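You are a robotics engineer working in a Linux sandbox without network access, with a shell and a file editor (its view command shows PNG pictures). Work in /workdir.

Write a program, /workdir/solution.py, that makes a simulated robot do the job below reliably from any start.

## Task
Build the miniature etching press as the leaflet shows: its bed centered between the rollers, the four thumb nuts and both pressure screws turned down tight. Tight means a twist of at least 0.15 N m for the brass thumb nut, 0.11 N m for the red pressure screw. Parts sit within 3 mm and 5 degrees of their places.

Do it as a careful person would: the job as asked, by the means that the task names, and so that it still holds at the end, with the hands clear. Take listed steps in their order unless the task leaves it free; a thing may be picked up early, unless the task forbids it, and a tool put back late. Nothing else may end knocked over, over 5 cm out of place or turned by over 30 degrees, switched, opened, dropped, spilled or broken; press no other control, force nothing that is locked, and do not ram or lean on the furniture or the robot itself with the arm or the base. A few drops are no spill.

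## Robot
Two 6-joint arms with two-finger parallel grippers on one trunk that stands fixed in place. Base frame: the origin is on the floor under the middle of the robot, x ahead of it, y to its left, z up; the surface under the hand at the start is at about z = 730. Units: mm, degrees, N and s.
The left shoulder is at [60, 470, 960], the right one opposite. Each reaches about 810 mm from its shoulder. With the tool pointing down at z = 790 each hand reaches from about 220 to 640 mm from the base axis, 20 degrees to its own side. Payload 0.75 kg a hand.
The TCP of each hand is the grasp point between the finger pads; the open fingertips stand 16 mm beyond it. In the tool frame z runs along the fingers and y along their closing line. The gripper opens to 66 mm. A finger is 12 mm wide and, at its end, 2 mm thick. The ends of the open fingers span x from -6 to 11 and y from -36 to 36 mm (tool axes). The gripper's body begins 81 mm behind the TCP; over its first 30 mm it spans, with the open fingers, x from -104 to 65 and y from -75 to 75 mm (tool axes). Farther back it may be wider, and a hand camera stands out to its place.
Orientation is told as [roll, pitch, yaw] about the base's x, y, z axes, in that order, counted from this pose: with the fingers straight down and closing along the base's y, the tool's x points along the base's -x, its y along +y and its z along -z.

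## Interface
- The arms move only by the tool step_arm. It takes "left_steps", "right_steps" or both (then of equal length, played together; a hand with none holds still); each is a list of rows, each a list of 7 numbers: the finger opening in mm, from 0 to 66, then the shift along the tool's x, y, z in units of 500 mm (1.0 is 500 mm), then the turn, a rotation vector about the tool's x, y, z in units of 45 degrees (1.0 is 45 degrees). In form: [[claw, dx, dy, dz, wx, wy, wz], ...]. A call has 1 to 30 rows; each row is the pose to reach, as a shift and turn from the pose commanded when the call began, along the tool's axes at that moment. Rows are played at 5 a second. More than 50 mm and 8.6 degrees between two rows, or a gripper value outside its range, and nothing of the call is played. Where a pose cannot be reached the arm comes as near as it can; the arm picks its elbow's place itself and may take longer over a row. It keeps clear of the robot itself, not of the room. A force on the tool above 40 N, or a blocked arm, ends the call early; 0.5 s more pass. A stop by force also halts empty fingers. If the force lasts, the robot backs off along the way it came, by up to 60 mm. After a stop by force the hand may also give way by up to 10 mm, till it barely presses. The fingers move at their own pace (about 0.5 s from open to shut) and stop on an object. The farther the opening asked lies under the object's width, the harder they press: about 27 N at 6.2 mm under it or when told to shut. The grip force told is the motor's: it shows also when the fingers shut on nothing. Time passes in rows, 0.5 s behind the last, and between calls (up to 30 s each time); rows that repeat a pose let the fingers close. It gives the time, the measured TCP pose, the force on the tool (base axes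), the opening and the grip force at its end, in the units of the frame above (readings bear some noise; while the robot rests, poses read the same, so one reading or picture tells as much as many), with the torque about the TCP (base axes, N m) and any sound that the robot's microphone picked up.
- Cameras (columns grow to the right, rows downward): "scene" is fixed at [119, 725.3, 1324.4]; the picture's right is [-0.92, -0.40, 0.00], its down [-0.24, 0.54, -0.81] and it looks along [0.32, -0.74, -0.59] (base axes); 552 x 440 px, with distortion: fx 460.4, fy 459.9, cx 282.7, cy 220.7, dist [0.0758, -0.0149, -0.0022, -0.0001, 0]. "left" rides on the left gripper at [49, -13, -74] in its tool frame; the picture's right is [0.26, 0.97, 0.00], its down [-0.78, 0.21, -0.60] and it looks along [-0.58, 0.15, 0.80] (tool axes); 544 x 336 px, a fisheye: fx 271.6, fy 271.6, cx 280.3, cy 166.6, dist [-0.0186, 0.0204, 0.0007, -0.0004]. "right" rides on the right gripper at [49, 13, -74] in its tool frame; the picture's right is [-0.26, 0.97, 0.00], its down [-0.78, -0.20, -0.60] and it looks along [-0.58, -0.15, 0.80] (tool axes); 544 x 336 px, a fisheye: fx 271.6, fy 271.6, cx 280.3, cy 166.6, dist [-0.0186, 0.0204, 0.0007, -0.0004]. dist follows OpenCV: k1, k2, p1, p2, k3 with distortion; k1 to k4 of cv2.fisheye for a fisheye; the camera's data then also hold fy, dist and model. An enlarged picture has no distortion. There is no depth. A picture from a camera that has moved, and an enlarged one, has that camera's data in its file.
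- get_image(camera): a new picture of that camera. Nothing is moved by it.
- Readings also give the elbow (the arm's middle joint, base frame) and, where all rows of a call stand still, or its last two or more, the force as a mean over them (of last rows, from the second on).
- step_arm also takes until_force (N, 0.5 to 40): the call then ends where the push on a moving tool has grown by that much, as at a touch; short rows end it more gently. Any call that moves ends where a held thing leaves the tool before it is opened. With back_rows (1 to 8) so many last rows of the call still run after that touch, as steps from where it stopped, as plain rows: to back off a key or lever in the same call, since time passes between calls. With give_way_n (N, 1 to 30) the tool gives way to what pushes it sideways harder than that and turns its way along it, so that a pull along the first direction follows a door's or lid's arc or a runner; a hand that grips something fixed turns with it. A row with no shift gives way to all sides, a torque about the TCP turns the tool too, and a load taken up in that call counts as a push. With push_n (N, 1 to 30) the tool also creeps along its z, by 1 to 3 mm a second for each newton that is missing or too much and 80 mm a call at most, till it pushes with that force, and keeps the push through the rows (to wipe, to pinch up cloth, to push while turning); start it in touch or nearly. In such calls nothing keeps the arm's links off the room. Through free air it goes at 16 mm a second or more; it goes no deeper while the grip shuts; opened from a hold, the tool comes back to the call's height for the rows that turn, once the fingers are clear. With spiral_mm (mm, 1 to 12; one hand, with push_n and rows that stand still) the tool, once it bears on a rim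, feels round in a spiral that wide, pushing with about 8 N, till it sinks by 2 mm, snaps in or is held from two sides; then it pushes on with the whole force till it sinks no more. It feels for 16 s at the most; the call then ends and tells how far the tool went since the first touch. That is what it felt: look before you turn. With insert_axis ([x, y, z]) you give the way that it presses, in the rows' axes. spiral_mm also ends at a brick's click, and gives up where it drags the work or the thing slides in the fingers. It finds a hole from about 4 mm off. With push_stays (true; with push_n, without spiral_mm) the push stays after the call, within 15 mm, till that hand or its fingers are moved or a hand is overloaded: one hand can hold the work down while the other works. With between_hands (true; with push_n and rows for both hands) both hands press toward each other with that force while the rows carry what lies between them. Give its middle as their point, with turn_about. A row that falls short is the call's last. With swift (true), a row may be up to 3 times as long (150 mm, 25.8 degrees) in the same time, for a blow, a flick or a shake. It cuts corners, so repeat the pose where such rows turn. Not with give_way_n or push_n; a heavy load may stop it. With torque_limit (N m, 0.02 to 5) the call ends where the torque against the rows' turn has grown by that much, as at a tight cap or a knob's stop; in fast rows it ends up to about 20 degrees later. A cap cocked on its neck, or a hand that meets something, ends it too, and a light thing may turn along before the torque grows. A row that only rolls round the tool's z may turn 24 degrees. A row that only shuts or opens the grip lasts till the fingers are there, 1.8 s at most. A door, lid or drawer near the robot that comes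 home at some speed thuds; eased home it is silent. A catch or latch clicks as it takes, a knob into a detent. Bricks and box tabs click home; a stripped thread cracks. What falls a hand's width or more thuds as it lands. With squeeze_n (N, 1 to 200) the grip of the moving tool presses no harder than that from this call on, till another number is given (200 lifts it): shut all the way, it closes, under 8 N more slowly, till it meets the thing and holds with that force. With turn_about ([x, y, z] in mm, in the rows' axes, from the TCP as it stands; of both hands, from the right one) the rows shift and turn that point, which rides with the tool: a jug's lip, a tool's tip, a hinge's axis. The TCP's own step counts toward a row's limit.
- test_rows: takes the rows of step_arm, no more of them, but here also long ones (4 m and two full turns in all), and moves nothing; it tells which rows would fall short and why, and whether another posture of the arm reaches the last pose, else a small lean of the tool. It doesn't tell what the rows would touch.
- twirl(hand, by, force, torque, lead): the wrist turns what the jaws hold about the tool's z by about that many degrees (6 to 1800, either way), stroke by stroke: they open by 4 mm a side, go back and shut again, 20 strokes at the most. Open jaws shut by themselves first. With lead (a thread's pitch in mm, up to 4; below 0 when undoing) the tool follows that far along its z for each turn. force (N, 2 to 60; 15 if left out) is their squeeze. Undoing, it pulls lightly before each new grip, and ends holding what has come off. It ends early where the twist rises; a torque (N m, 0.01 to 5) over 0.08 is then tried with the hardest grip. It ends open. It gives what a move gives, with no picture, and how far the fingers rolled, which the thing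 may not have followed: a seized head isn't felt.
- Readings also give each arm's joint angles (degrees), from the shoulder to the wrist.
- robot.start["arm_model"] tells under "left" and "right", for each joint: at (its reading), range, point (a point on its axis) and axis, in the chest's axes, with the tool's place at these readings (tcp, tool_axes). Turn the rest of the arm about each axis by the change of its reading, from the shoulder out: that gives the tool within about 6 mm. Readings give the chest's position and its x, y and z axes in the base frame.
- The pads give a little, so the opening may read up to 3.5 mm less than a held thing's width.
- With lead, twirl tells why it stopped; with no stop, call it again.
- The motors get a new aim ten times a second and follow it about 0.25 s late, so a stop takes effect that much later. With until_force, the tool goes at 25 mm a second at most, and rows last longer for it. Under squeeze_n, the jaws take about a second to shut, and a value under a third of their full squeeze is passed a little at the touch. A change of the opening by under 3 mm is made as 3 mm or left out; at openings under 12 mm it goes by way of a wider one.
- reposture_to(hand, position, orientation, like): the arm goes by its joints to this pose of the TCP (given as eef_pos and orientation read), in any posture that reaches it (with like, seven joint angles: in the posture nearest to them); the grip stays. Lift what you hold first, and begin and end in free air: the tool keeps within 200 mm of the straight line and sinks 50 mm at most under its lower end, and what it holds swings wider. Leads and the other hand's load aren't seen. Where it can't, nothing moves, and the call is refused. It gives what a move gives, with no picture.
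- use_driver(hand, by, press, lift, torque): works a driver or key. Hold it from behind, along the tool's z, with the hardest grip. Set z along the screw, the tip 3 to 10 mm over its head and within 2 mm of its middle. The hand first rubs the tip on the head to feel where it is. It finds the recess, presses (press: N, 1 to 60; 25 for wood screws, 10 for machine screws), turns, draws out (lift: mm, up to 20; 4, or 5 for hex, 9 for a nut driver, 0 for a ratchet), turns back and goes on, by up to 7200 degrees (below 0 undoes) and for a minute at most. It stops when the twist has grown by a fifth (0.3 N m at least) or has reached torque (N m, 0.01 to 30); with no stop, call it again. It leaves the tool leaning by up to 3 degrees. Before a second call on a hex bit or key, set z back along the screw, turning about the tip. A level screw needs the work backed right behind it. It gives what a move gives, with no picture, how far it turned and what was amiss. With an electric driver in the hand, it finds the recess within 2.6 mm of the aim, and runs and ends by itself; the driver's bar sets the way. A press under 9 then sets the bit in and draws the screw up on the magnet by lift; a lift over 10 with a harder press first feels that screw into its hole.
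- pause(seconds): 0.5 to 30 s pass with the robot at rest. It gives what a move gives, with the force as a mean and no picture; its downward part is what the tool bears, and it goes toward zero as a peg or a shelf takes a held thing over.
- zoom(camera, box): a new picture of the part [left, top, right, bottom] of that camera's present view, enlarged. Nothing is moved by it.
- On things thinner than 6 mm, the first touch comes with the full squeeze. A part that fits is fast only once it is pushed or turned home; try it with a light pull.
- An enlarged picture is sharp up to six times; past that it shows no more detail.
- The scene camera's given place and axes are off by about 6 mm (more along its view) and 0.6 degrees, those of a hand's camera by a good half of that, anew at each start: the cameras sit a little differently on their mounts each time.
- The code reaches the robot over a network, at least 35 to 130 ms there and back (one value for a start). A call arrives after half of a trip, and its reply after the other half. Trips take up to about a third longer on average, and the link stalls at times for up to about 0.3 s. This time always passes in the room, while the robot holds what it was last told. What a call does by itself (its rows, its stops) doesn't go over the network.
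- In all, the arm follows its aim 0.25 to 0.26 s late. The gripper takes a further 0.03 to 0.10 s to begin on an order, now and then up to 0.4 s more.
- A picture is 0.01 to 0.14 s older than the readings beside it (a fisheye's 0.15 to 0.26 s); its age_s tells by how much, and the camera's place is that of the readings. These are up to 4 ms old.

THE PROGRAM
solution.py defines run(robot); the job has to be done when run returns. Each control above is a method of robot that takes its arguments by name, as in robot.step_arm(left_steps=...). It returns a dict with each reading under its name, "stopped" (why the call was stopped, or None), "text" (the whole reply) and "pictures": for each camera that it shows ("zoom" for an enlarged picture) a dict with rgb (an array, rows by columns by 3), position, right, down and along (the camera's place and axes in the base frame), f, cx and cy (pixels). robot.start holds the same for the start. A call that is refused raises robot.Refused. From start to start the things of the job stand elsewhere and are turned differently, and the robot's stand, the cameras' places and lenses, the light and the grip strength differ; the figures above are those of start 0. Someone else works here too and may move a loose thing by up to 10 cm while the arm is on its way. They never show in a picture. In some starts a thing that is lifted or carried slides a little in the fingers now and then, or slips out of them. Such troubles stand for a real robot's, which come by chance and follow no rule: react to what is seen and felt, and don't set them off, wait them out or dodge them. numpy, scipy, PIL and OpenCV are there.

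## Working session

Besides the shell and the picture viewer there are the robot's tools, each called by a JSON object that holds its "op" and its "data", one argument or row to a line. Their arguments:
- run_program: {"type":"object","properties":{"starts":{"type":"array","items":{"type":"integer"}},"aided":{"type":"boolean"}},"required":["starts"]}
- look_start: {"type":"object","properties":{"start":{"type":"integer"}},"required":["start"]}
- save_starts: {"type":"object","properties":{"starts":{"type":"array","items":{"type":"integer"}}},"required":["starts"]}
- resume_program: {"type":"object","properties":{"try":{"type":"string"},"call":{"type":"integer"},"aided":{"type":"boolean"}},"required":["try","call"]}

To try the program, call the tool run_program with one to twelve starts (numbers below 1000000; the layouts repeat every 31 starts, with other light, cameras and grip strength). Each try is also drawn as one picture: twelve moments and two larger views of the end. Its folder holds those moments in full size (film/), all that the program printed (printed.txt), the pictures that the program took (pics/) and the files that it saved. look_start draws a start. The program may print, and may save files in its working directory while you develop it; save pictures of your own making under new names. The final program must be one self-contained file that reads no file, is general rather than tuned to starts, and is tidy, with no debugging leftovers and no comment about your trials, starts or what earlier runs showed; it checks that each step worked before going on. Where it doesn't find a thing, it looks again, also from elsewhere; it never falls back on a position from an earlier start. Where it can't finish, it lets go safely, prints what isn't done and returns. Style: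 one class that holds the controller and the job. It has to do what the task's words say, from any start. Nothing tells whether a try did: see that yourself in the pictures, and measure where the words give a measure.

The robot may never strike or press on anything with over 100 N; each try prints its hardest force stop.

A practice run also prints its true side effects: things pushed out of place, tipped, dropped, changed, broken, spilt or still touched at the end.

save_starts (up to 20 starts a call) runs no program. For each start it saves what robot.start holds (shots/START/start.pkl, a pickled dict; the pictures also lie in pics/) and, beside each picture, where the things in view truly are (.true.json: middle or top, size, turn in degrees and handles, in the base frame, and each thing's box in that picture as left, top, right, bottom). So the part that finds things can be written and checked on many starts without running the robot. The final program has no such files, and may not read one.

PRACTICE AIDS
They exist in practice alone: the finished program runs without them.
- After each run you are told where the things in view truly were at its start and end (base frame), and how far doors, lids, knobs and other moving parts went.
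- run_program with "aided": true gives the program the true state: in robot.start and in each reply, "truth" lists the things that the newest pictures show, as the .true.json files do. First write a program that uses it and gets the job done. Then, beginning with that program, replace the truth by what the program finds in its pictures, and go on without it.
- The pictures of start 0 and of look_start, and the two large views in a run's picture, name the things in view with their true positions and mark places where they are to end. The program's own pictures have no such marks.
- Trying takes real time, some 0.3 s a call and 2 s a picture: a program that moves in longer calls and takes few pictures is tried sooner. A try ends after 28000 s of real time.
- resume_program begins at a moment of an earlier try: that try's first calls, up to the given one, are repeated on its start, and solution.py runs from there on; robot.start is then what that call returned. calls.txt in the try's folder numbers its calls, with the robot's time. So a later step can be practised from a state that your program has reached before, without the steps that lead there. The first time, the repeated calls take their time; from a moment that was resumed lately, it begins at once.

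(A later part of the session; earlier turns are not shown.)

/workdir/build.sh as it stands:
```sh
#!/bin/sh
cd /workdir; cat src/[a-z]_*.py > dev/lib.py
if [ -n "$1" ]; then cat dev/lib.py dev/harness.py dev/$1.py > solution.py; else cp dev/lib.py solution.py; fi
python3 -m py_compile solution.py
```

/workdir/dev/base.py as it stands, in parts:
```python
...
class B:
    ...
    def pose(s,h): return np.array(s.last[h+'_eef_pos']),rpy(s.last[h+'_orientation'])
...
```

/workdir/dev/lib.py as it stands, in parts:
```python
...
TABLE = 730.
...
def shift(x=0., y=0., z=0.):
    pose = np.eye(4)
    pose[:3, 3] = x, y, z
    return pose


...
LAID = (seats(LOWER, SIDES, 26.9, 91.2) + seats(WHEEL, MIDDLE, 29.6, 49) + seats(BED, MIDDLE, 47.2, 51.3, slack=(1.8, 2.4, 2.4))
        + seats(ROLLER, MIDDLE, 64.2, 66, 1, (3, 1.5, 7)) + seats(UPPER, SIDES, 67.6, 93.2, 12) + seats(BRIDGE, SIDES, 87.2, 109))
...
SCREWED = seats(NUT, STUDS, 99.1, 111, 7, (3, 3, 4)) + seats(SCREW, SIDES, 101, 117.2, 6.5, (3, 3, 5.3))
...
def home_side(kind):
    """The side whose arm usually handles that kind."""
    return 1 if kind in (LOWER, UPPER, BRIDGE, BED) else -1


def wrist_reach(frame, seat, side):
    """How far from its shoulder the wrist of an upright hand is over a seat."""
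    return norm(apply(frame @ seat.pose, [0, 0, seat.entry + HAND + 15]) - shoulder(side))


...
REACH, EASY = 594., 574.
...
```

```bash
cd /workdir; sed -n 262,282p src/f_plan.py; cat src/e_look.py
```

```text
        self.settle()
        return [thing for thing, before, after in zip(near, now, then) if after > before + 3]

    def station(self, start):
        """How good the best place to work is that the frame can be shoved to sideways, and its y."""
        options = [(self.stretch(shift(y=way) @ start) + abs(way) / 20 + 6 * (way != 0), way)
                   for way in [0, *range(-240, -7, 4), *range(8, 241, 4)]]
        for cost, way in sorted(options):
            first = np.sign(way) * 8
            if way == 0 or all(is_movable(thing) for thing in self.in_the_way(shift(y=first) @ start, (0, way - first), 12)):
                return cost, start[1, 3] + way

    def nearest_x(self):
        """How near the robot the frame can be brought, staying on the table and with room for the bed."""
        edge = MAP_CORNER[0] + CELL * np.argmax(self.bare.sum(1) > self.bare.sum(1).max() / 3)
        return max(TOW_END, edge + 50)

    def handle_for(self, way):
        """The arm, its opening and the tool's pose in the frame's axes with which to move the frame along x or y, and how far.

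        The frame is towed by its near wall as far as the robot's own stand allows, and by its far wall from there on.
    # ------------------------------------------------------------ looking

    def zoom(self, arm, point, radius):
        """An enlarged picture of what lies within radius of a point given in the camera's axes."""
        u, v = project(arm.lens, point)[0]
        half = np.clip(272 * radius / norm(point), 36, 166)
        u, v = np.clip(u, half, 543 - half), np.clip(v, half, 335 - half)
        box = [int(u - half), int(v - half), int(u + half), int(v + half)]
        return make_view(self.call('zoom', camera=arm.name, box=box)['pictures']['zoom'])

    def zoom_on(self, arm, thing, doubt):
        return self.zoom(arm, apply(inv(self.camera(arm)), thing.pose[:3, 3]), 1.1 * thing.kind.shape.radius + doubt + 4)

    def calibrate_eye(self, arm):
        """Finds how the camera sits on the hand from the fingers in its picture."""
        self.set_opening(arm, 30)
        fingers, nominal = tip_shape(self.width(arm)), inv(EYES[arm.name])
        view = self.zoom(arm, nominal[:3, 3], 45)
        best = max((fit(view, fingers, pose, (), stiffness((5, 5, 5, .35, .35, .35)), (20, 16, 12, 8, 5, 3, 2, 2), nominal)
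                    for pose in search(view, fingers, [nominal @ shift(z=z) for z in (-5, 0, 5)], (), 70, blur=8)),
                   key=lambda found: found.score)
        if best.score > .7:
            arm.eye = inv(best.pose)
        self.set_opening(arm, 66)
        return best.score > .7

    def vantage(self, arm, point, distance, turn=0., lean=0.):
        """A tool pose that shows the point between the open fingers, leaning out as far as the reach asks."""
        across = np.cross(np.subtract(point, shoulder(arm.side)), UP)
        for more in range(0, 80, 3):
            pose = twist([0, 0, 0, *unit(across) * (lean + more)]) @ rot('z', turn) @ DOWN
            pose = placed(pose, point - pose[:3, :3] @ (arm.eye[:3, 3] + distance * unit([-.4, 0, 1])))
            if norm(wrist(arm.side, pose)) < REACH - 10:
                break
        return pose

    def blockers(self, arm, thing):
        """What may hide a thing from the camera, in the camera's axes."""
        back = inv(self.camera(arm))
        found = [(finger_shape(self.width(arm)), inv(arm.eye), .8)]
        for other in self.things:
            if other is arm.held and other is not thing:
                found.append((other.kind.shape, inv(arm.eye) @ arm.grip, .5))
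            elif other is not thing and not (thing.kind is REST and other.host is thing) and norm((other.pose - thing.pose)[:3, 3]) < 200:
                found.append((other.kind.shape, back @ other.pose, .3))
        return found

    def recognise(self, arm, view, thing, poses, doubt, tilt=2.):
        """The best fit of a thing near one of the poses, which may be off by doubt mm, and how well the colours agree."""
        shape, back, blockers = thing.shape, inv(self.camera(arm)), self.blockers(arm, thing)
        poses, again = [back @ pose for pose in poses], self.knows(thing) and not thing.host and poses[0] is thing.pose
        scale = view.f[0] / norm(poses[0][:3, 3])
        wide = doubt > 2 and (len(poses) > 1 or doubt * scale > 12)
        if wide:
            poses = search(view, shape, poses, blockers, int(min(doubt * scale, 200)) + 4, keep=min(len(poses), 5))
        slack = (10, 10, 2 * tilt, tilt, tilt, 15) if doubt > 2 else (doubt, doubt, doubt / 2, tilt, tilt, tilt)
        fits = [fit(view, shape, pose, blockers, stiffness(slack, inv(back) @ pose),
                    (16, 12, 8, 5, 3, 2, 2, 2) if wide else (8, 5, 3, 2, 2, 2)) for pose in poses]
        if not fits:
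            return Record(score=0., good=False)
        for found in fits:
            found.explains = explained(view, shape, found) if can_tumble(thing.kind) else 1.
        found = max(fits, key=lambda found: found.score * found.explains * min(len(found.points) / 40, 1))
        if thing.kind is REST and found.score > .35 or thing is self.frame or again:
            enough = .94 if thing.kind is BED else .8 if thing.kind in (FRAME, REST) else .65
            stiff = stiffness((10, 10, 4, 2, 2, 4), inv(back) @ found.pose)
            vars(found).update(vars(polish(view, shape, found, blockers, stiff, enough)))
        masks = colours(view, arm.table)
        found.tint, found.bare = (share_on(mask, view, found.pose, found.points)
                                  for mask in (grown(masks[thing.kind.colour], 4), ~grown(~masks['table'], 3)))
        found.good = (found.score > thing.kind.merit - .05 and found.tint >= thing.kind.tint and len(found.points) > 25
                      and found.bare < (.45 if found.score > .72 else .25))
        return found

    def absorb(self, arm, found, thing):
        """Corrects the belief about the joints by a fit of a thing whose height and tilt are known.

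        A sight of the frame that the joints can't explain means that it has been moved.
        """
        sight = unit(inv(found.pose)[:3, 3]) * norm(found.pose[:3, 3]) * .004
        noise = np.linalg.inv(found.information) + np.diag([.15] * 3 + [.1 if thing is self.frame else 1.5] * 3) ** 2
        noise[:3, :3] += np.outer(sight, sight)
        whiten, root = np.linalg.cholesky(np.linalg.inv(noise)).T, np.linalg.cholesky(self.doubt)
        joints, known = self.read_joints(arm), placed(thing.pose, [0, 0, thing.pose[2, 3]])
        seen = self.camera(arm) @ found.pose
        turn = untwist(seen @ inv(known))[5]

        def unpack(x):
            belief = self.belief + root @ x[:15]
            if thing is self.frame:
                return belief, shift(*belief[12:14], TABLE) @ rot('z', belief[14])
            return belief, shift(*(seen[:2, 3] + x[15:17])) @ rot('z', turn + x[17]) @ known

        def misfit(x):
            belief, pose = unpack(x)
            camera = forward(arm.side, joints + belief[arm.slots]) @ arm.eye
            return np.r_[whiten @ untwist(inv(camera @ found.pose) @ pose), x[:15], x[15:] / 100]

        solved = least_squares(misfit, np.zeros(18), method='lm')
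        if thing is self.frame and solved.cost > 7 and self.doubt[12, 12] < 50:
            self.loosen_frame(10, 8)
            return self.absorb(arm, found, thing)
        self.belief, thing.pose = unpack(solved.x)
        self.doubt = root @ np.linalg.inv(solved.jac.T @ solved.jac)[:15, :15] @ root.T
        self.settle()
        return 2 * solved.cost

    def settle(self):
        """Moves the frame to where it is believed to be, and with it and the roller rest what rides on them."""
        self.frame.pose = shift(*self.belief[12:14], TABLE) @ rot('z', self.belief[14])
        for thing in self.things:
            if thing.host:
                thing.pose = thing.host.pose @ thing.seat

    def loosen_frame(self, mm, degrees):
        self.doubt[12:, 12:] += np.diag([mm, mm, degrees]) ** 2

    def see_frame(self, arm, doubt=10., turns=(0,), tilt=2.):
        view = self.zoom(arm, apply(inv(self.camera(arm)) @ self.frame.pose, [0, 0, 45]), 105 + doubt)
        for doubt, turns in (doubt, turns), (doubt + 15, sorted({*turns, -10, -5, 5, 10})):
            found = self.recognise(arm, view, self.frame, [self.frame.pose @ rot('z', turn) for turn in turns], doubt, tilt)
            if found.score > .6 and len(found.points) > (35 if doubt > 3 else 15):
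                self.absorb(arm, found, self.frame)
                return True
        return False

    def see(self, arm, thing, doubt=10.):
        """Finds a thing again near where it is believed to rest."""
        if thing is self.frame:
            self.loosen_frame(.5, .3)
            return self.see_frame(arm, doubt)
        if thing.host is self.frame:
            return self.see_seated(arm, thing, 4. if self.see(arm, self.frame, doubt) else 6.)
        if thing.host:
            return self.see(arm, thing.host, doubt)
        if thing.kind is REST:
            thing.shape = rest_shape(*(other.kind.cradle for other in self.things if other.host is thing))
        view = self.zoom_on(arm, thing, doubt)
        found = self.recognise(arm, view, thing, [thing.pose], max(doubt, 3))
        seen = found.good and not (doubt > 3 and can_tumble(thing.kind) and self.lies_otherwise(arm, view, thing, found))
        if seen:
            self.absorb(arm, found, thing)
        return seen

    def lies_otherwise(self, arm, view, thing, found):
        """Whether another way of lying fits the picture clearly better, as it does when the thing has tipped over."""
        spot = apply(self.camera(arm) @ found.pose, thing.kind.middle)
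        patch = Record(spot=spot, ray=spot - self.camera(arm)[:3, 3])
        others = (self.recognise(arm, view, thing, self.guesses(thing.kind, patch, rest), 9) for rest in thing.kind.rests)
        return any(other.good and other.score * other.explains > 1.12 * found.score * found.explains
                   and difference(thing.kind, other.pose, found.pose)[1] > 25 for other in others)

    def see_seated(self, arm, thing, doubt, others=()):
        """Measures how a part lies in the frame, trying other likely places too; a view that leaves it open doesn't count."""
        view = self.zoom_on(arm, thing, doubt)
        starts = [(thing.pose, slack) for slack in {min(doubt, 2), doubt}] + [(self.frame.pose @ other, 2) for other in others]
        found = max((self.recognise(arm, view, thing, [pose], slack, slack / 2) for pose, slack in starts),
                    key=lambda found: found.good * found.score)
        seen = found.good and np.linalg.inv(found.information).diagonal()[:3].max() < (6 if thing.kind in (NUT, SCREW) else 1.7)
        if seen:
            thing.pose = self.camera(arm) @ found.pose
            thing.seat = inv(self.frame.pose) @ thing.pose
        return seen

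    def see_neighbours(self, arm, thing):
        """Finds again what stands close by a thing, so that the room between them is known from one view."""
        for other in self.things:
            if (other is not thing and other is not thing.host and not other.host
                    and gap(thing.kind.shape, thing.pose, other.kind.shape, other.pose, 30) < 25):
                self.see(arm, other, 12)

    def see_held(self, arm, doubt=4.):
        """Measures how the held part sits in the fingers; it may have slid or turned between them."""
        shape, back, arm.held.pose = arm.held.kind.shape, inv(arm.eye), self.tool(arm) @ arm.grip
        view = self.zoom(arm, apply(back, arm.grip[:3, 3]), 1.1 * shape.radius + 6)
        blockers, stiff = self.blockers(arm, arm.held), stiffness((3, .7, 3, 2, 8, 3), arm.grip)
        slid = [back @ shift(x, 0, z) @ arm.grip for x, z in ((0, 0), (-2.5, 0), (2.5, 0), (0, 2.5))]
        turned = [back @ shift(z=16) @ rot('y', a) @ shift(z=-16) @ arm.grip for a in range(-20, 21, 5)]
        starts = [(pose, (6, 4)) for pose in slid]
        starts += [(pose, (12, 8)) for pose in slid[:1] + search(view, shape, turned, blockers, int(doubt * view.f[0] / 105), keep=3)]
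        fits = [fit(view, shape, pose, blockers, stiff, (*reaches, 5, 3, 2, 2, 2, 2)) for pose, reaches in starts]
        found = max(fits, key=lambda found: found.score + .02 * (found is fits[0]))
        enough = .94 if arm.held.kind is BED else arm.held.kind.merit + .05
        found = polish(view, shape, found, blockers, stiffness((3, 2, 3, 6, 8, 6), arm.grip), enough)
        seen = found.score > min(.5, arm.held.kind.merit - .05)
        if seen:
            arm.grip = nearest_alike(arm.held.kind, arm.eye @ found.pose, arm.grip)
        return seen

    def overview(self, arm):
        """A whole picture, where each of its pixels meets the table's level, and which of them do so nearby."""
        view, camera = make_view(self.call('get_image', camera=arm.name)['pictures'][arm.name]), self.camera(arm)
        ground = ground_points(view, camera)
        cells = cells_of(ground)
        return view, ground, ((cells > 0) & (cells < MAP_SIZE)).all(2) & (np.linalg.norm(ground - camera[:3, 3], axis=2) < 620)

    def learn_table(self, arm):
        """Takes the commonest colour round the frame for the table's, or that well ahead of the robot till the frame is found."""
        view, ground, near = self.overview(arm)
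        near &= np.linalg.norm(ground - self.frame.pose[:3, 3], axis=2) < 230 if self.things else ground[..., 0] > 380
        tones = view.tone[near & (view.tone[..., 0] > 4.5)][:, 1:]
        tones = tones[::len(tones) // 600 + 1]
        apart = np.linalg.norm(tones[:, None] - tones, axis=2)
        arm.table = np.median(tones[apart[(apart < .025).sum(1).argmax()] < .065], axis=0)

    def patches(self, arm):
        """Patches of colour in a whole picture that no known thing explains, largest first."""
        (view, ground, near), camera = self.overview(arm), self.camera(arm)
        masks = colours(view, arm.table)
        self.bare[tuple(cells_of(ground[near & ~grown(~masks['table'], 1)]).T)] = True
        for thing in self.things:
            pose = inv(camera) @ thing.pose
            body = silhouette(view, thing.kind.shape, pose)
            shown = body.sum() > 40 and near[body].all() and inside(view, project(view, apply(pose, thing.kind.shape.corners))).all()
            if shown and thing is not self.frame and not thing.host and masks['table'][body].mean() > .75:
                self.forget(thing)
        size = np.abs(np.cross(np.gradient(ground, axis=0), np.gradient(ground, axis=1))[..., 2])
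        found = []
        covers = [(thing.kind, grown(silhouette(view, thing.kind.shape, inv(camera) @ thing.pose), 3)) for thing in self.things]
        for colour in sorted({kind.colour for kind in KINDS}):
            mask = masks[colour] & near
            for kind, cover in covers:
                if kind is not BLOCK or colour != SCREW.colour:
                    mask &= ~cover
            mask = cv2.morphologyEx(mask.astype(np.uint8), cv2.MORPH_OPEN, np.ones((2, 2), np.uint8)) > 0
            boss = masks['brass'] & (colour == BRIDGE.colour)
            count, labels = cv2.connectedComponents(grown(mask | boss, 3).astype(np.uint8))
            for label in np.flatnonzero(np.bincount(labels[mask], size[mask], count) > 40):
                patch = (labels == label) & mask
                around = grown(patch, 7) & ~grown(patch, 4)
                if (masks['table'] | masks['wood'])[around].mean() > .4 and patch.sum() > 12:
                    ray = camera[:3, :3] @ rays(view, np.argwhere(patch).mean(0)[::-1])[0]
                    found.append(Record(colour=colour, area=size[patch].sum(), ray=ray,
                                        spot=camera[:3, 3] + ray * (TABLE + 10 - camera[2, 3]) / ray[2]))
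        return sorted(found, key=lambda patch: -patch.area)

    def guesses(self, kind, patch, rest):
        """Poses in which a thing of that kind would make this patch of colour."""
        poses = []
        for turn in range(0, 360, 10 if kind.shape.radius < 60 else 5):
            pose = shift(z=TABLE) @ rot('z', turn) @ rest
            if poses and difference(kind, pose, poses[0])[1] < 2:
                break
            spot = apply(pose, kind.middle)
            poses.append(shift(*(patch.spot + patch.ray * (spot[2] - patch.spot[2]) / patch.ray[2] - spot)) @ pose)
        return poses

    def loads(self, kind):
        """The sets of rollers that may lie on a thing of that kind, the fullest first; one that was lost may lie elsewhere."""
        rollers = [roller for roller in self.missing() if kind is REST and roller in (WHEEL, ROLLER)]
        return [load for count in (2, 1, 0) for load in combinations(rollers, count)
                if all(roller in load or roller.name in self.last_places for roller in rollers)]

    def face_wheel(self, arm, view, rest, found):
        """A fit of the rollers' rest that is turned so that the handwheel falls on red."""
        red = grown(colours(view, arm.table)[WHEEL.colour], 4)
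        for turn in HALF_TURN:
            other = self.recognise(arm, view, rest, [self.camera(arm) @ found.pose @ turn], 2)
            if other.score and share_on(red, view, other.pose, other.points[other.points[:, 1] < -60]) > .6:
                return other
        return Record(score=0.)

    def identify(self, arm, patch, kinds):
        """Looks closely at a patch of colour and adds the thing that makes it, if it is of one of the kinds."""
        trials = [(kind, load, np.allclose(rest[2], kind.rests[0][2]) and load == self.loads(kind)[0], self.guesses(kind, patch, rest))
                  for kind in kinds if kind.colour == patch.colour and kind.area[0] < patch.area < kind.area[1]
                  for rest in kind.rests for load in self.loads(kind)]
        if not trials:
            return
        radius = max(kind.shape.radius * (1.7 if kind is WHEEL else 1.1) for kind, *_ in trials)
        view = self.zoom(arm, apply(inv(self.camera(arm)), patch.spot), radius + 15)
        masks, results = colours(view, arm.table), []
        for kind, load, usual, poses in trials:
            thing = a_thing(kind, poses[0])
            if load:
                thing.shape = rest_shape(*(roller.cradle for roller in load))
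            found = self.recognise(arm, view, thing, poses, 6 + .3 * kind.shape.radius)
            if found.score and WHEEL in load:
                found = self.face_wheel(arm, view, thing, found)
            if found.score:
                body, seen = silhouette(view, thing.shape, found.pose), self.camera(arm) @ found.pose
                thing.pose = min(poses, key=lambda pose: norm(untwist(inv(pose) @ seen)[3:]) + abs(pose[2, 3] - seen[2, 3]))
                found.inside = (masks[patch.colour] & body).sum() / ((masks[patch.colour] & grown(body, 20)).sum() + 1)
                likely = usual or can_tumble(kind) and kind.name in self.last_places
                clear = found.good and (usual or len(found.points) > 70)
                results.append((clear * found.score * found.inside * (1 if likely else .85), found, thing, load))
        if results:
            merit, found, thing, load = max(results, key=lambda result: result[0] * result[1].explains)
            enough = thing.kind.merit * (.85 if thing.kind.name in self.last_places else 1)
            if merit > enough and found.whole > .7 and len(found.points) > 40 and self.admit(arm, found, thing):
                self.things += [a_thing(roller, shift(roller.cradle, 0, CRADLE), thing) for roller in load]

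    def admit(self, arm, found, thing):
        """Adds a new thing, unless a larger one stands in that place; smaller ones there were seen wrongly."""
        pose = placed(self.camera(arm) @ found.pose, [*(self.camera(arm) @ found.pose)[:2, 3], thing.pose[2, 3]])
        rivals = [other for other in self.things if other.host is not self.frame
                  and {other.kind.name, thing.kind.name} != {SCREW.name, BLOCK.name}
                  and (found.score < .75 or other.kind.colour == thing.kind.colour)
                  and norm((other.pose - pose)[:3, 3]) < 200 and gap(thing.shape, pose, other.kind.shape, other.pose, 1) < -2]
        if any(other.kind.shape.radius >= thing.kind.shape.radius for other in rivals):
            return False
        for other in rivals:
            self.forget(other)
        self.absorb(arm, found, thing)
        self.things.append(thing)
        return True

    def forget(self, thing):
        gone = [other for other in self.things if other is thing or other.host is thing]
        self.last_places.update({other.kind.name: other.pose[:2, 3] for other in gone})
        self.things = [other for other in self.things if all(other is not one for one in gone)]

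    def knows(self, thing):
        return any(other is thing for other in self.things)

    def missing(self):
        return [kind for kind in KINDS if sum(thing.kind is kind for thing in self.things) < kind.count]

    def table_outline(self):
        """The corners of as much of the table's top as has been seen."""
        bare = cv2.morphologyEx(self.bare.astype(np.uint8), cv2.MORPH_CLOSE, np.ones((3, 3), np.uint8))
        cells = np.argwhere(cv2.morphologyEx(bare, cv2.MORPH_OPEN, np.ones((7, 7), np.uint8)))
        return cv2.convexHull((MAP_CORNER + CELL * (cells + .5)).astype(np.float32))

    def scan(self, arm):
        """Looks for the things that are missing in what the camera now shows."""
        patches, outline = self.patches(arm), self.table_outline()
        for patch in patches:
            if (patch.ray[2] < -.68 and cv2.pointPolygonTest(outline, patch.spot[:2].tolist(), True) > 4
                    and not any(norm(bridge.pose[:3, 3] - patch.spot) < 20 for bridge in self.loose(BRIDGE))):
                self.identify(arm, patch, [kind for kind in self.missing() if kind not in (WHEEL, ROLLER) or self.loose(REST)])

    def loose(self, kind):
        return [thing for thing in self.things if thing.kind is kind and thing.host is not self.frame]

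    def look_for(self, kind):
        """Looks round the place where a thing was last lost, then everywhere."""
        self.empty_hands()
        place = self.last_places.setdefault(kind.name, self.middle)
        for rest in self.loose(REST) if kind in (WHEEL, ROLLER) else ():
            self.forget(rest)
        arm = self.left if place[1] > 0 else self.right
        for distance, turn in (260, 0), (340, -70), (340, 60):
            if kind in self.missing():
                self.travel(arm, self.vantage(arm, [*place, TABLE], distance, turn * arm.side, -15))
                self.scan(arm)
        if kind in self.missing():
            self.survey()

    def find_frame(self, arm):
        """Looks for the frame in a whole picture."""
        known, self.things = self.things, []
        patches, self.things = self.patches(arm), known
        for patch in patches:
            if patch.colour == FRAME.colour and patch.area > FRAME.area[0] / 2:
                before, self.belief[12:] = self.belief[12:].copy(), [*self.guesses(FRAME, patch, FRAME.rests[0])[0][:2, 3], 0]
                self.loosen_frame(60, 30)
                self.settle()
                if self.see_frame(arm, 50, range(-60, 61, 8), 8):
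                    return True
                self.belief[12:] = before
                self.settle()
        return False

    def view_frame(self, arm):
        """Looks at the frame from well above, wherever it has got to."""
        self.travel(arm, self.vantage(arm, apply(self.frame.pose, [0, 0, 40]), 310, -25 * arm.side))
        self.loosen_frame(10, 5)
        if not (self.see_frame(arm, 30, (-8, 0, 8), 4) or self.find_frame(arm)):
            raise RuntimeError("the frame can't be found")

    def calibrate(self):
        """Finds the frame, and from it how far the readings of both arms are off."""
        self.things = []
        for arm in self.arms:
            self.reposture(arm, shift(330, 400 * arm.side, TABLE + 270) @ rot('y', 15) @ DOWN)
        for arm in self.arms:
            self.calibrate_eye(arm)
            for x, y in (270, 70), (270, -20), (340, 150), (400, 40):
                self.travel(arm, shift(x, y * arm.side, TABLE + 260) @ rot('y', 10) @ DOWN)
                self.learn_table(arm)
                if self.see_frame(arm, 70, range(-12, 13, 6), 8) if self.things else self.find_frame(arm):
                    self.things, self.middle = [self.frame], self.frame.pose[:2, 3]
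                    break
            else:
                raise RuntimeError("the frame can't be found")
            for turn, lean in (-70, 0), (35, 25), (-25, 0):
                self.travel(arm, self.vantage(arm, apply(self.frame.pose, [0, 0, 40]), 290, turn * arm.side, lean))
                self.see_frame(arm, 30, (-4, 0, 4), 4)

    def survey(self):
        """Looks over the table till every thing is found."""
        x0, y0 = self.middle
        for turn, distance in (0, 370), (-60, 300), (50, 300):
            for arm in self.arms:
                for x, y in (-170, 30), (-130, 260), (90, 300), (90, 130):
                    if self.missing() or not turn:
                        self.travel(arm, self.vantage(arm, [x0 + x, y0 + y * arm.side, TABLE], distance, turn * arm.side, -15))
                        self.scan(arm)
            if not self.missing():
                return
```

```bash
cd /workdir; cat src/d_core.py; grep -n "EASY\|REACH\|TOW_END" src/*.py | cut -c1-200; sed -n '/def wrist_reach/,/^$/p' src/*.py; cat dev/offmc.py
```

```text
# ---------------------------------------------------------------- the robot and the job

EYES = {'left': twist([48.8, -13.3, -73.8, -31.1, -24., 72.45]), 'right': twist([48.5, 11.7, -74.4, -25.6, -33.4, 100.8])}
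DROOP = np.array([0, .5, .3, 0, .6, 0])
DROOP_LIMITS = (-1, -.3, -1, -2, -1.2, -2), (1, 1.6, 2, 2, 1.6, 2)
REACH, EASY = 594., 574.
CLEAR = TABLE + 150.
TOW_END = 312.
STROKE = 300.
CELL, MAP_CORNER, MAP_SIZE = 4., np.array([120., -600.]), (180, 300)


def cells_of(points):
    return ((points[..., :2] - MAP_CORNER) / CELL).astype(int)


class PressBuilder:
    """The controller for both arms, and the job."""

    def __init__(self, robot):
        self.robot, self.reading = robot, robot.start
        self.left, self.right = self.arms = [
            Record(name=name, side=side, slots=slots, eye=EYES[name], opening=66., held=None, grip=None,
                   span=0., goal=None, droop=DROOP, command=None, lens=make_view(robot.start['pictures'][name]), table=None)
            for name, side, slots in (('left', 1, slice(0, 6)), ('right', -1, slice(6, 12)))]
        # What the joints' readings are off by, for both arms, then the frame's x, y and turn.
        self.belief = np.zeros(15)
        self.doubt = np.diag(np.r_[[2, 2, 2, 3.5, 3.5, 3.5] * 2, 50, 50, 20] ** 2)
        self.things, self.frame, self.middle, self.last_places = [], a_thing(FRAME, shift(z=TABLE)), None, {}
        self.bare = np.zeros(MAP_SIZE, bool)
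        for arm in self.arms:
            arm.command = forward(arm.side, self.read_joints(arm) - DROOP)

    # ------------------------------------------------------------ readings and motion

    def call(self, control, **arguments):
        reply = getattr(self.robot, control)(**arguments)
        if 'left_eef_pos' in reply:
            for arm in self.arms:
                key = arm.name + '_joint angles'
                moved = np.abs(np.subtract(reply[key], self.reading[key])).max()
                self.doubt[arm.slots, arm.slots] += np.eye(6) * min(.002 * moved, .1)
            self.reading = reply
        return reply

    def read_joints(self, arm):
        pose = shift(*self.reading[arm.name + '_eef_pos'])
        pose[:3, :3] = Rotation.from_euler('xyz', self.reading[arm.name + '_orientation'], degrees=True).as_matrix()
        return inverse(arm.side, pose @ DOWN)

    def tool(self, arm):
        """Where the tool truly is."""
        return forward(arm.side, self.read_joints(arm) + self.belief[arm.slots])

    def camera(self, arm):
        return self.tool(arm) @ arm.eye

    def width(self, arm):
        return self.reading[arm.name + '_gripper_width']

    def reaches(self, arm, pose, limit=REACH):
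        joints = inverse(arm.side, pose) - self.belief[arm.slots]
        return norm(wrist(arm.side, pose)) < limit and (joints > JOINT_LOW).all() and (joints < JOINT_HIGH).all()

    def drawn_in(self, arm, pose):
        """The pose, righted and moved level toward the shoulder as far as it takes to be in reach."""
        for _ in range(4):
            joints = inverse(arm.side, pose)
            bent = joints[4] - self.belief[arm.slots][4] - JOINT_HIGH[4] - 1
            if bent > 0:
                pose = placed(forward(arm.side, joints - bent * np.eye(6)[4]), pose[:3, 3])
            x, y, z = wrist(arm.side, pose)
            over = np.hypot(x, y) - np.sqrt((REACH + 2) ** 2 - z * z)
            pose = shift(*unit([-x, -y]) * max(over, 0)) @ pose
        return pose

    def aim(self, arm, pose, droop=None):
        """The command that brings the tool to this true pose."""
        return forward(arm.side, inverse(arm.side, pose) - self.belief[arm.slots] - (arm.droop if droop is None else droop))

    def learn_droop(self, arm, share=1.):
        """Learns how the joints lag behind their command; more than the limits would come from a touch."""
        lag = self.read_joints(arm) - inverse(arm.side, arm.command)
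        arm.droop = np.clip(arm.droop + share * (lag - arm.droop), *DROOP_LIMITS)

    def follow(self, arm, command, reply):
        """Keeps track of the command; after a move that ended early the robot holds the pose that it has reached."""
        arm.command, shortfalls = command, re.findall(r'short by ([\d.]+) mm', reply['text'])
        if reply['stopped'] or shortfalls and float(shortfalls[-1]) > 8:
            arm.command, arm.droop = forward(arm.side, self.read_joints(arm) - DROOP), DROOP
        if reply['stopped'] or shortfalls:
            raise RuntimeError(reply['stopped'] or 'a pose was out of reach')

    def play(self, arm, commands, **options):
        """Sends one row for each command."""
        for first in range(0, len(commands), 20):
            chunk = commands[first:first + 20]
            rows = [[float(arm.opening), *(untwist(inv(arm.command) @ c) / [500, 500, 500, 45, 45, 45]).tolist()] for c in chunk]
            self.follow(arm, chunk[-1], self.call('step_arm', **{arm.name + '_steps': rows}, **options))

    def glide(self, arm, poses, pace=12., rest=1, **options):
        """Moves along straight lines through true poses, by `pace` mm a row."""
        commands = [arm.command]
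        for goal in (self.aim(arm, pose) for pose in poses):
            start = commands[-1]
            way = untwist(inv(start) @ goal)
            count = int(max(norm(way[:3]) / pace, norm(way[3:]) / 6)) + 1
            commands += [blend(start, goal, (k + 1) / count) for k in range(count)]
        self.play(arm, commands[1:] + commands[-1:] * rest, **options)

    def reposture(self, arm, pose):
        """Goes to a true pose by the joints; this also makes the commanded pose known again."""
        command = self.aim(arm, pose)
        try:
            reply = self.call('reposture_to', hand=arm.name, position=command[:3, 3].tolist(),
                              orientation=Rotation.from_matrix((command @ DOWN)[:3, :3]).as_euler('xyz', degrees=True).tolist(),
                              like=np.insert(inverse(arm.side, command), 2, 0).tolist())
        except self.robot.Refused:
            self.glide(arm, joint_way(arm.side, self.tool(arm), pose)[1:], 30)
        else:
            self.follow(arm, command, reply)

    def lowest(self, arm, pose):
        points = np.r_[hand_shape(66).corners, apply(arm.grip, arm.held.kind.shape.corners) if arm.held else np.zeros((0, 3))]
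        return apply(pose, points)[:, 2].min()

    def travel(self, arm, pose):
        other = self.right if arm is self.left else self.left
        if self.tool(other)[1, 3] * other.side < 380:
            self.park(other)
        self.swing(arm, pose)

    def swing(self, arm, pose, level=CLEAR):
        """Goes up, across and down to a pose."""
        arm.droop = DROOP
        ends = [self.tool(arm), pose]
        for extra in range(0, 100, 10):
            start, goal = (self.drawn_in(arm, shift(z=max(0, level + extra - self.lowest(arm, p))) @ p) for p in ends)
            if min(self.lowest(arm, p) for p in joint_way(arm.side, start, goal)) > level - 8:
                break
        if start[2, 3] > ends[0][2, 3] + 8:
            self.glide(arm, [self.drawn_in(arm, placed(ends[0], [*ends[0][:2, 3], start[2, 3]]))], 30, 0)
        self.reposture(arm, goal)
        self.glide(arm, [pose], 25)

    def park(self, arm):
        self.swing(arm, shift(330, 450 * arm.side, TABLE + 230) @ DOWN)

    def set_opening(self, arm, opening, **options):
        arm.opening = opening
        self.play(arm, [arm.command], **options)

    def hop(self, arm, pose, rise=30., share=1.):
        """Comes down on a pose from above, always the same way, so that the joints' friction repeats and can be learnt."""
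        out = unit([*wrist(arm.side, pose)[:2], 0])
        above = self.drawn_in(arm, shift(z=rise) @ pose)
        aside = shift(*(15 * UP + 8 * np.cross(UP, out) - 12 * out)) @ above
        if not self.is_free(arm, aside, self.width(arm), arm.held):
            aside = shift(z=15) @ above
        self.glide(arm, [above, self.drawn_in(arm, aside), above, pose], 8)
        self.learn_droop(arm, share)

    def sink(self, arm, depth, press=5.):
        """Goes straight down by depth, asking for at most `press` mm more; returns how far short it stays."""
        level, asked, short = self.tool(arm)[2, 3] - depth, 0., depth
        while short > .6 and asked < depth + press - .5 and asked - (depth - short) < press + 2:
            step = min(max(short, 1.5), depth + press - asked, 15)
            count = int(step / 3) + 1
            self.play(arm, [shift(z=-step * (k + 1) / count) @ arm.command for k in range(count)])
            asked, short = asked + step, self.tool(arm)[2, 3] - level
        return short

    def rising_droop(self, arm):
        """By how much the joints lag behind their command while the hand goes up."""
        return np.array([0, norm(wrist(arm.side, self.tool(arm))) / 235, .95, 0, -.1, 0])

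    def relax(self, arm):
        """Commands the pose that the hand has, so that it no longer strains against what it touches."""
        self.play(arm, [self.aim(arm, self.tool(arm), (DROOP + self.rising_droop(arm)) / 2)])

    def rise(self, arm, height, way=UP):
        """Goes straight up; the first row takes up the joints' friction, which would else swing the fingers inward."""
        here, droop = self.tool(arm), self.rising_droop(arm)
        commands = [self.aim(arm, self.drawn_in(arm, shift(*z * way) @ here), droop)
                    for z in np.r_[0, 3, 7, np.arange(12, height, 10), height] if z <= height]
        self.play(arm, [blend(arm.command, commands[0], .5), *commands])
src/d_core.py:7:REACH, EASY = 594., 574.
src/d_core.py:9:TOW_END = 312.
src/d_core.py:62:    def reaches(self, arm, pose, limit=REACH):
src/d_core.py:74:            over = np.hypot(x, y) - np.sqrt((REACH + 2) ** 2 - z * z)
src/e_look.py:33:            if norm(wrist(arm.side, pose)) < REACH - 10:
src/f_plan.py:242:        return min(max(laying, alone, EASY), max(laying, shared, EASY) + 35)
src/f_plan.py:277:        return max(TOW_END, edge + 50)
src/f_plan.py:287:            moves += [(grasp, np.maximum(way, [TOW_END + short - start[0, 3], 0]))
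src/f_plan.py:288:                      for short, lean in product(range(0, 100, 18), (0, 10, 15)) if TOW_END + short < start[0, 3] - 20
src/f_plan.py:437:            elif costs[side] == np.inf and wrist_reach(self.frame.pose, seat, side) > REACH:
src/g_job.py:85:        if reach > REACH - 2:
def wrist_reach(frame, seat, side):
    """How far from its shoulder the wrist of an upright hand is over a seat."""
    return norm(apply(frame @ seat.pose, [0, 0, seat.entry + HAND + 15]) - shoulder(side))

# Monte Carlo of the planner: layouts x joint errors x frame turns x moved / tumbled parts.  usage: offmc.py mode seed0 seed1
import sys; sys.argv,args=sys.argv[:1],sys.argv[1:]
from offplan import *
import glob,os
LAY=sorted(int(os.path.basename(p)) for p in glob.glob('/workdir/shots/*'))
class MC(Off):
    def put_aside(s,arm):
        t=arm.held; g=s.place_aside(arm); arm.held=None
        tilt=angle(g[:3,2],UP)
        if t.kind is BRIDGE and (abs(tilt-42)<3 or abs(tilt-130)<3):
            r=t.kind.rests[0 if tilt<60 else 1]
            g=min((shift(*g[:2,3],TABLE)@rot('z',a)@r@k for a in range(0,360,5) for k in HALF_TURN),key=lambda p:norm(untwist(inv(p)@g)[3:]))
        elif t.kind is SCREW and abs(tilt-100)<3: g=shift(*g[:2,3],TABLE)@rot('z',heading(g[:2,2])+90)@SCREW.rests[1]
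        elif not any(angle(g[2,:3],(r@k)[2,:3])<1 for r,k in product(t.kind.rests,t.kind.alike)): raise RuntimeError('no steady place')
        t.pose=g; s.out.append('A(%d,%d,%d t%d)'%(*g[:3,3],tilt))
    def move_frame(s,way):
        super().move_frame(way)
        s.belief[12:]+=s.rng.normal(size=3)*([2,3,1.5] if way[0] else [5,2,2])+([0,0,1.5] if way[0] else [3,0,1]); s.settle()
    def inspect(s,t): pass
    def lay(s,seat):
        if s.mode!='plain' and s.rng.random()<.25: s.disturb(seat.kind)
        if seat.kind in (NUT,SCREW):
            reach, side = min((wrist_reach(s.frame.pose, seat, side), side) for side in (1, -1))
            if reach > REACH - 2: s.draw_near(side)
        super().lay(seat)
        if seat.kind in (NUT,SCREW):
            t=[t for t in s.things if t.kind is seat.kind and t.host is s.frame and norm((t.seat-seat.pose)[:2,3])<3][0]
            p=s.plan_in_place(t,t.kind.grasps[:1]); t.seat=seat.pose; s.settle()
            if p.arm is s.left: s.out.append('Lturn')
        else:
            for t in s.things:
                if t.kind is seat.kind and t.host is s.frame and norm((t.seat-seat.pose)[:2,3])<3: t.seat=nearest_alike(t.kind,seat.pose,t.seat)
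            s.settle()
    def disturb(s,kind):
        if kind in (WHEEL,ROLLER) and s.mode=='move': return
        t=s.loose(kind)[s.rng.integers(len(s.loose(kind)))]
        for _ in range(200):
            i=s.rng.integers(len(kind.rests)) if s.mode=='drop' else 0
            if kind is SCREW: i=max(i,1)
            p=shift(*t.pose[:2,3]+unit(s.rng.normal(size=2))*s.rng.uniform(10,100),TABLE)@rot('z',s.rng.uniform(0,360))@kind.rests[i]
            c=cells_of(apply(p,kind.shape.corners))
            if (c>=0).all() and (c<MAP_SIZE).all() and s.bare[c[:,0],c[:,1]].all() and all(gap(kind.shape,p,o.kind.shape,o.pose,20)>(3 if s.mode=='drop' else 10) for o in s.things if o is not t):
                t.pose=p; t.host=None; s.out.append('<%s r%d (%d,%d)>'%(kind.name,i,*p[:2,3])); return
def trial(mode,seed):
    k=LAY[seed%len(LAY)]; s=world(k); s.__class__=MC; s.mode=mode; s.rng=np.random.default_rng(seed)
    B=np.load('/workdir/dev/beliefs.npy'); s.belief[:12]=1.15*np.array([B[s.rng.integers(len(B)),j%6] for j in range(12)])
    if mode=='shift':
        s.mode='plain'; f=s.middle.copy()
        for _ in range(50):
            d=np.array([s.rng.choice([415,465,515]),s.rng.choice([-120,-70,-20,30,80,130])])-f
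            P=np.array([t.pose[:2,3]+d for t in s.things if t is not s.frame])
            far=np.minimum(*[np.linalg.norm(P-shoulder(q)[:2],axis=1) for q in (1,-1)]).max()
            if d.any() and P[:,0].min()>205 and far<720: break
        else: d=np.zeros(2)
        for t in s.things: t.pose=shift(*d)@t.pose
        s.belief[12:14]+=d; s.settle(); s.middle=f=f+d; s.out.append('@%s'%f)
        X,Y=np.mgrid[:MAP_SIZE[0],:MAP_SIZE[1]]*CELL+MAP_CORNER[:,None,None]
        s.bare=(X>f[0]-240)&(X<f[0]+230)&(abs(Y-f[1])<520)
    def go(f,*a):
        for n in range(3):
            try: return f(*a)
            except RuntimeError as e: err=e; s.out.append('(%s)'%e)
        raise err
    try:
        go(s.place_frame)
        for seat in LAID+SCREWED: go(s.lay,seat)
    except RuntimeError as e: s.out.append('!!!! %s'%e)
    return k,s
if __name__=='__main__':
    for seed in range(int(args[1]),int(args[2])):
        t=time.time(); k,s=trial(args[0],seed)
        print(seed,'L%d'%k,'%.0fs'%(time.time()-t),s.belief[12:],(lambda o: o if len(o)<1100 else o[:700]+' ... '+o[-300:])(' '.join(s.out)),flush=True)
```

```bash
cd /workdir; ./build.sh; cd dev; cat > t_st.py <<'E'
from lib import *
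for x in (312,325,335,350,365,378,385):
    print('x',x)
    for y in range(-40,50,10):
        f=shift(x,y,TABLE)
        laying = max(wrist_reach(f, seat, home_side(seat.kind)) for seat in LAID) - 12
        alone = max(wrist_reach(f, seat, home_side(seat.kind)) for seat in SCREWED)
        shared = max(wrist_reach(f, seat, np.sign(seat.pose[1, 3])) for seat in SCREWED)
        print('  y',y,'laying %.0f alone %.0f shared %.0f'%(laying,alone,shared),'-> %.0f'%min(max(laying, alone, EASY), max(laying, shared, EASY) + 35))
E
python3 t_st.py; grep -n "def home_side" -A4 lib.py; grep -n "^LAID\|^SCREWED\|def a_seat" -A6 lib.py | head -50
```

```text
x 312
  y -40 laying 602 alone 558 shared 555 -> 602
  y -30 laying 593 alone 567 shared 546 -> 593
  y -20 laying 584 alone 575 shared 538 -> 584
  y -10 laying 575 alone 584 shared 530 -> 584
  y 0 laying 566 alone 592 shared 521 -> 592
  y 10 laying 557 alone 601 shared 530 -> 601
  y 20 laying 549 alone 610 shared 538 -> 609
  y 30 laying 550 alone 618 shared 546 -> 609
  y 40 laying 559 alone 627 shared 555 -> 609
x 325
  y -40 laying 607 alone 565 shared 561 -> 607
  y -30 laying 599 alone 573 shared 553 -> 599
  y -20 laying 590 alone 582 shared 545 -> 590
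  y -10 laying 581 alone 590 shared 537 -> 590
  y 0 laying 572 alone 599 shared 529 -> 599
  y 10 laying 563 alone 607 shared 537 -> 607
  y 20 laying 555 alone 616 shared 545 -> 609
  y 30 laying 556 alone 624 shared 553 -> 609
  y 40 laying 565 alone 633 shared 561 -> 609
x 335
  y -40 laying 612 alone 570 shared 567 -> 612
  y -30 laying 603 alone 578 shared 559 -> 603
  y -20 laying 594 alone 587 shared 550 -> 594
  y -10 laying 585 alone 595 shared 542 -> 595
  y 0 laying 577 alone 604 shared 534 -> 604
  y 10 laying 568 alone 612 shared 542 -> 609
  y 20 laying 559 alone 621 shared 550 -> 609
  y 30 laying 561 alone 629 shared 559 -> 609
  y 40 laying 570 alone 638 shared 567 -> 609
x 350
  y -40 laying 619 alone 578 shared 575 -> 619
  y -30 laying 610 alone 586 shared 567 -> 610
  y -20 laying 601 alone 595 shared 559 -> 601
  y -10 laying 592 alone 603 shared 551 -> 603
  y 0 laying 584 alone 611 shared 543 -> 611
  y 10 laying 575 alone 620 shared 551 -> 610
  y 20 laying 567 alone 628 shared 559 -> 609
  y 30 laying 568 alone 637 shared 567 -> 609
  y 40 laying 577 alone 645 shared 575 -> 612
x 365
  y -40 laying 626 alone 587 shared 583 -> 626
  y -30 laying 617 alone 595 shared 575 -> 617
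  y -20 laying 608 alone 603 shared 568 -> 608
  y -10 laying 600 alone 611 shared 560 -> 611
  y 0 laying 591 alone 619 shared 552 -> 619
  y 10 laying 583 alone 628 shared 560 -> 618
  y 20 laying 574 alone 636 shared 568 -> 609
  y 30 laying 576 alone 644 shared 575 -> 611
  y 40 laying 584 alone 653 shared 583 -> 619
x 378
  y -40 laying 632 alone 594 shared 591 -> 632
  y -30 laying 623 alone 602 shared 583 -> 623
  y -20 laying 615 alone 610 shared 575 -> 615
  y -10 laying 606 alone 618 shared 568 -> 618
  y 0 laying 598 alone 626 shared 560 -> 626
  y 10 laying 590 alone 635 shared 568 -> 625
  y 20 laying 581 alone 643 shared 575 -> 616
  y 30 laying 583 alone 651 shared 583 -> 618
  y 40 laying 591 alone 660 shared 591 -> 626
x 385
  y -40 laying 635 alone 598 shared 595 -> 635
  y -30 laying 627 alone 606 shared 587 -> 627
  y -20 laying 618 alone 614 shared 580 -> 618
  y -10 laying 610 alone 622 shared 572 -> 622
  y 0 laying 602 alone 630 shared 564 -> 630
  y 10 laying 593 alone 639 shared 572 -> 628
  y 20 laying 585 alone 647 shared 580 -> 620
  y 30 laying 587 alone 655 shared 587 -> 622
  y 40 laying 595 alone 663 shared 595 -> 630
414:def home_side(kind):
415-    """The side whose arm usually handles that kind."""
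416-    return 1 if kind in (LOWER, UPPER, BRIDGE, BED) else -1
417-
418-
390:LAID = (seats(LOWER, SIDES, 26.9, 91.2) + seats(WHEEL, MIDDLE, 29.6, 49) + seats(BED, MIDDLE, 47.2, 51.3, slack=(1.8, 2.4, 2.4))
391-        + seats(ROLLER, MIDDLE, 64.2, 66, 1, (3, 1.5, 7)) + seats(UPPER, SIDES, 67.6, 93.2, 12) + seats(BRIDGE, SIDES, 87.2, 109))
392-BED_SEAT, ROLLER_SEAT, FIRST_UPPER = LAID[3:6]
393-ROLLER_TOP = TABLE + 77.2
394:SCREWED = seats(NUT, STUDS, 99.1, 111, 7, (3, 3, 4)) + seats(SCREW, SIDES, 101, 117.2, 6.5, (3, 3, 5.3))
395-HOLES = seats(SCREW, [(-26, 0), (26, 0)], 28, 44, 1)
396-TOPPLING = {BRIDGE.name: [lying(9.1, 'x', 42), lying(10.4, 'x', 128)], SCREW.name: [lying(16.5, 'x', 100)]}
397-PRESSES = grasps((0, 0, 10.9), 0, 0, (0, -10, 10)) + grasps((0, 0, 10.9), 0, 90, (0, -10, 10))
398-PLATFORM = join(block(-100, 185, -700, 700, 600, 843))
399-
400-
```

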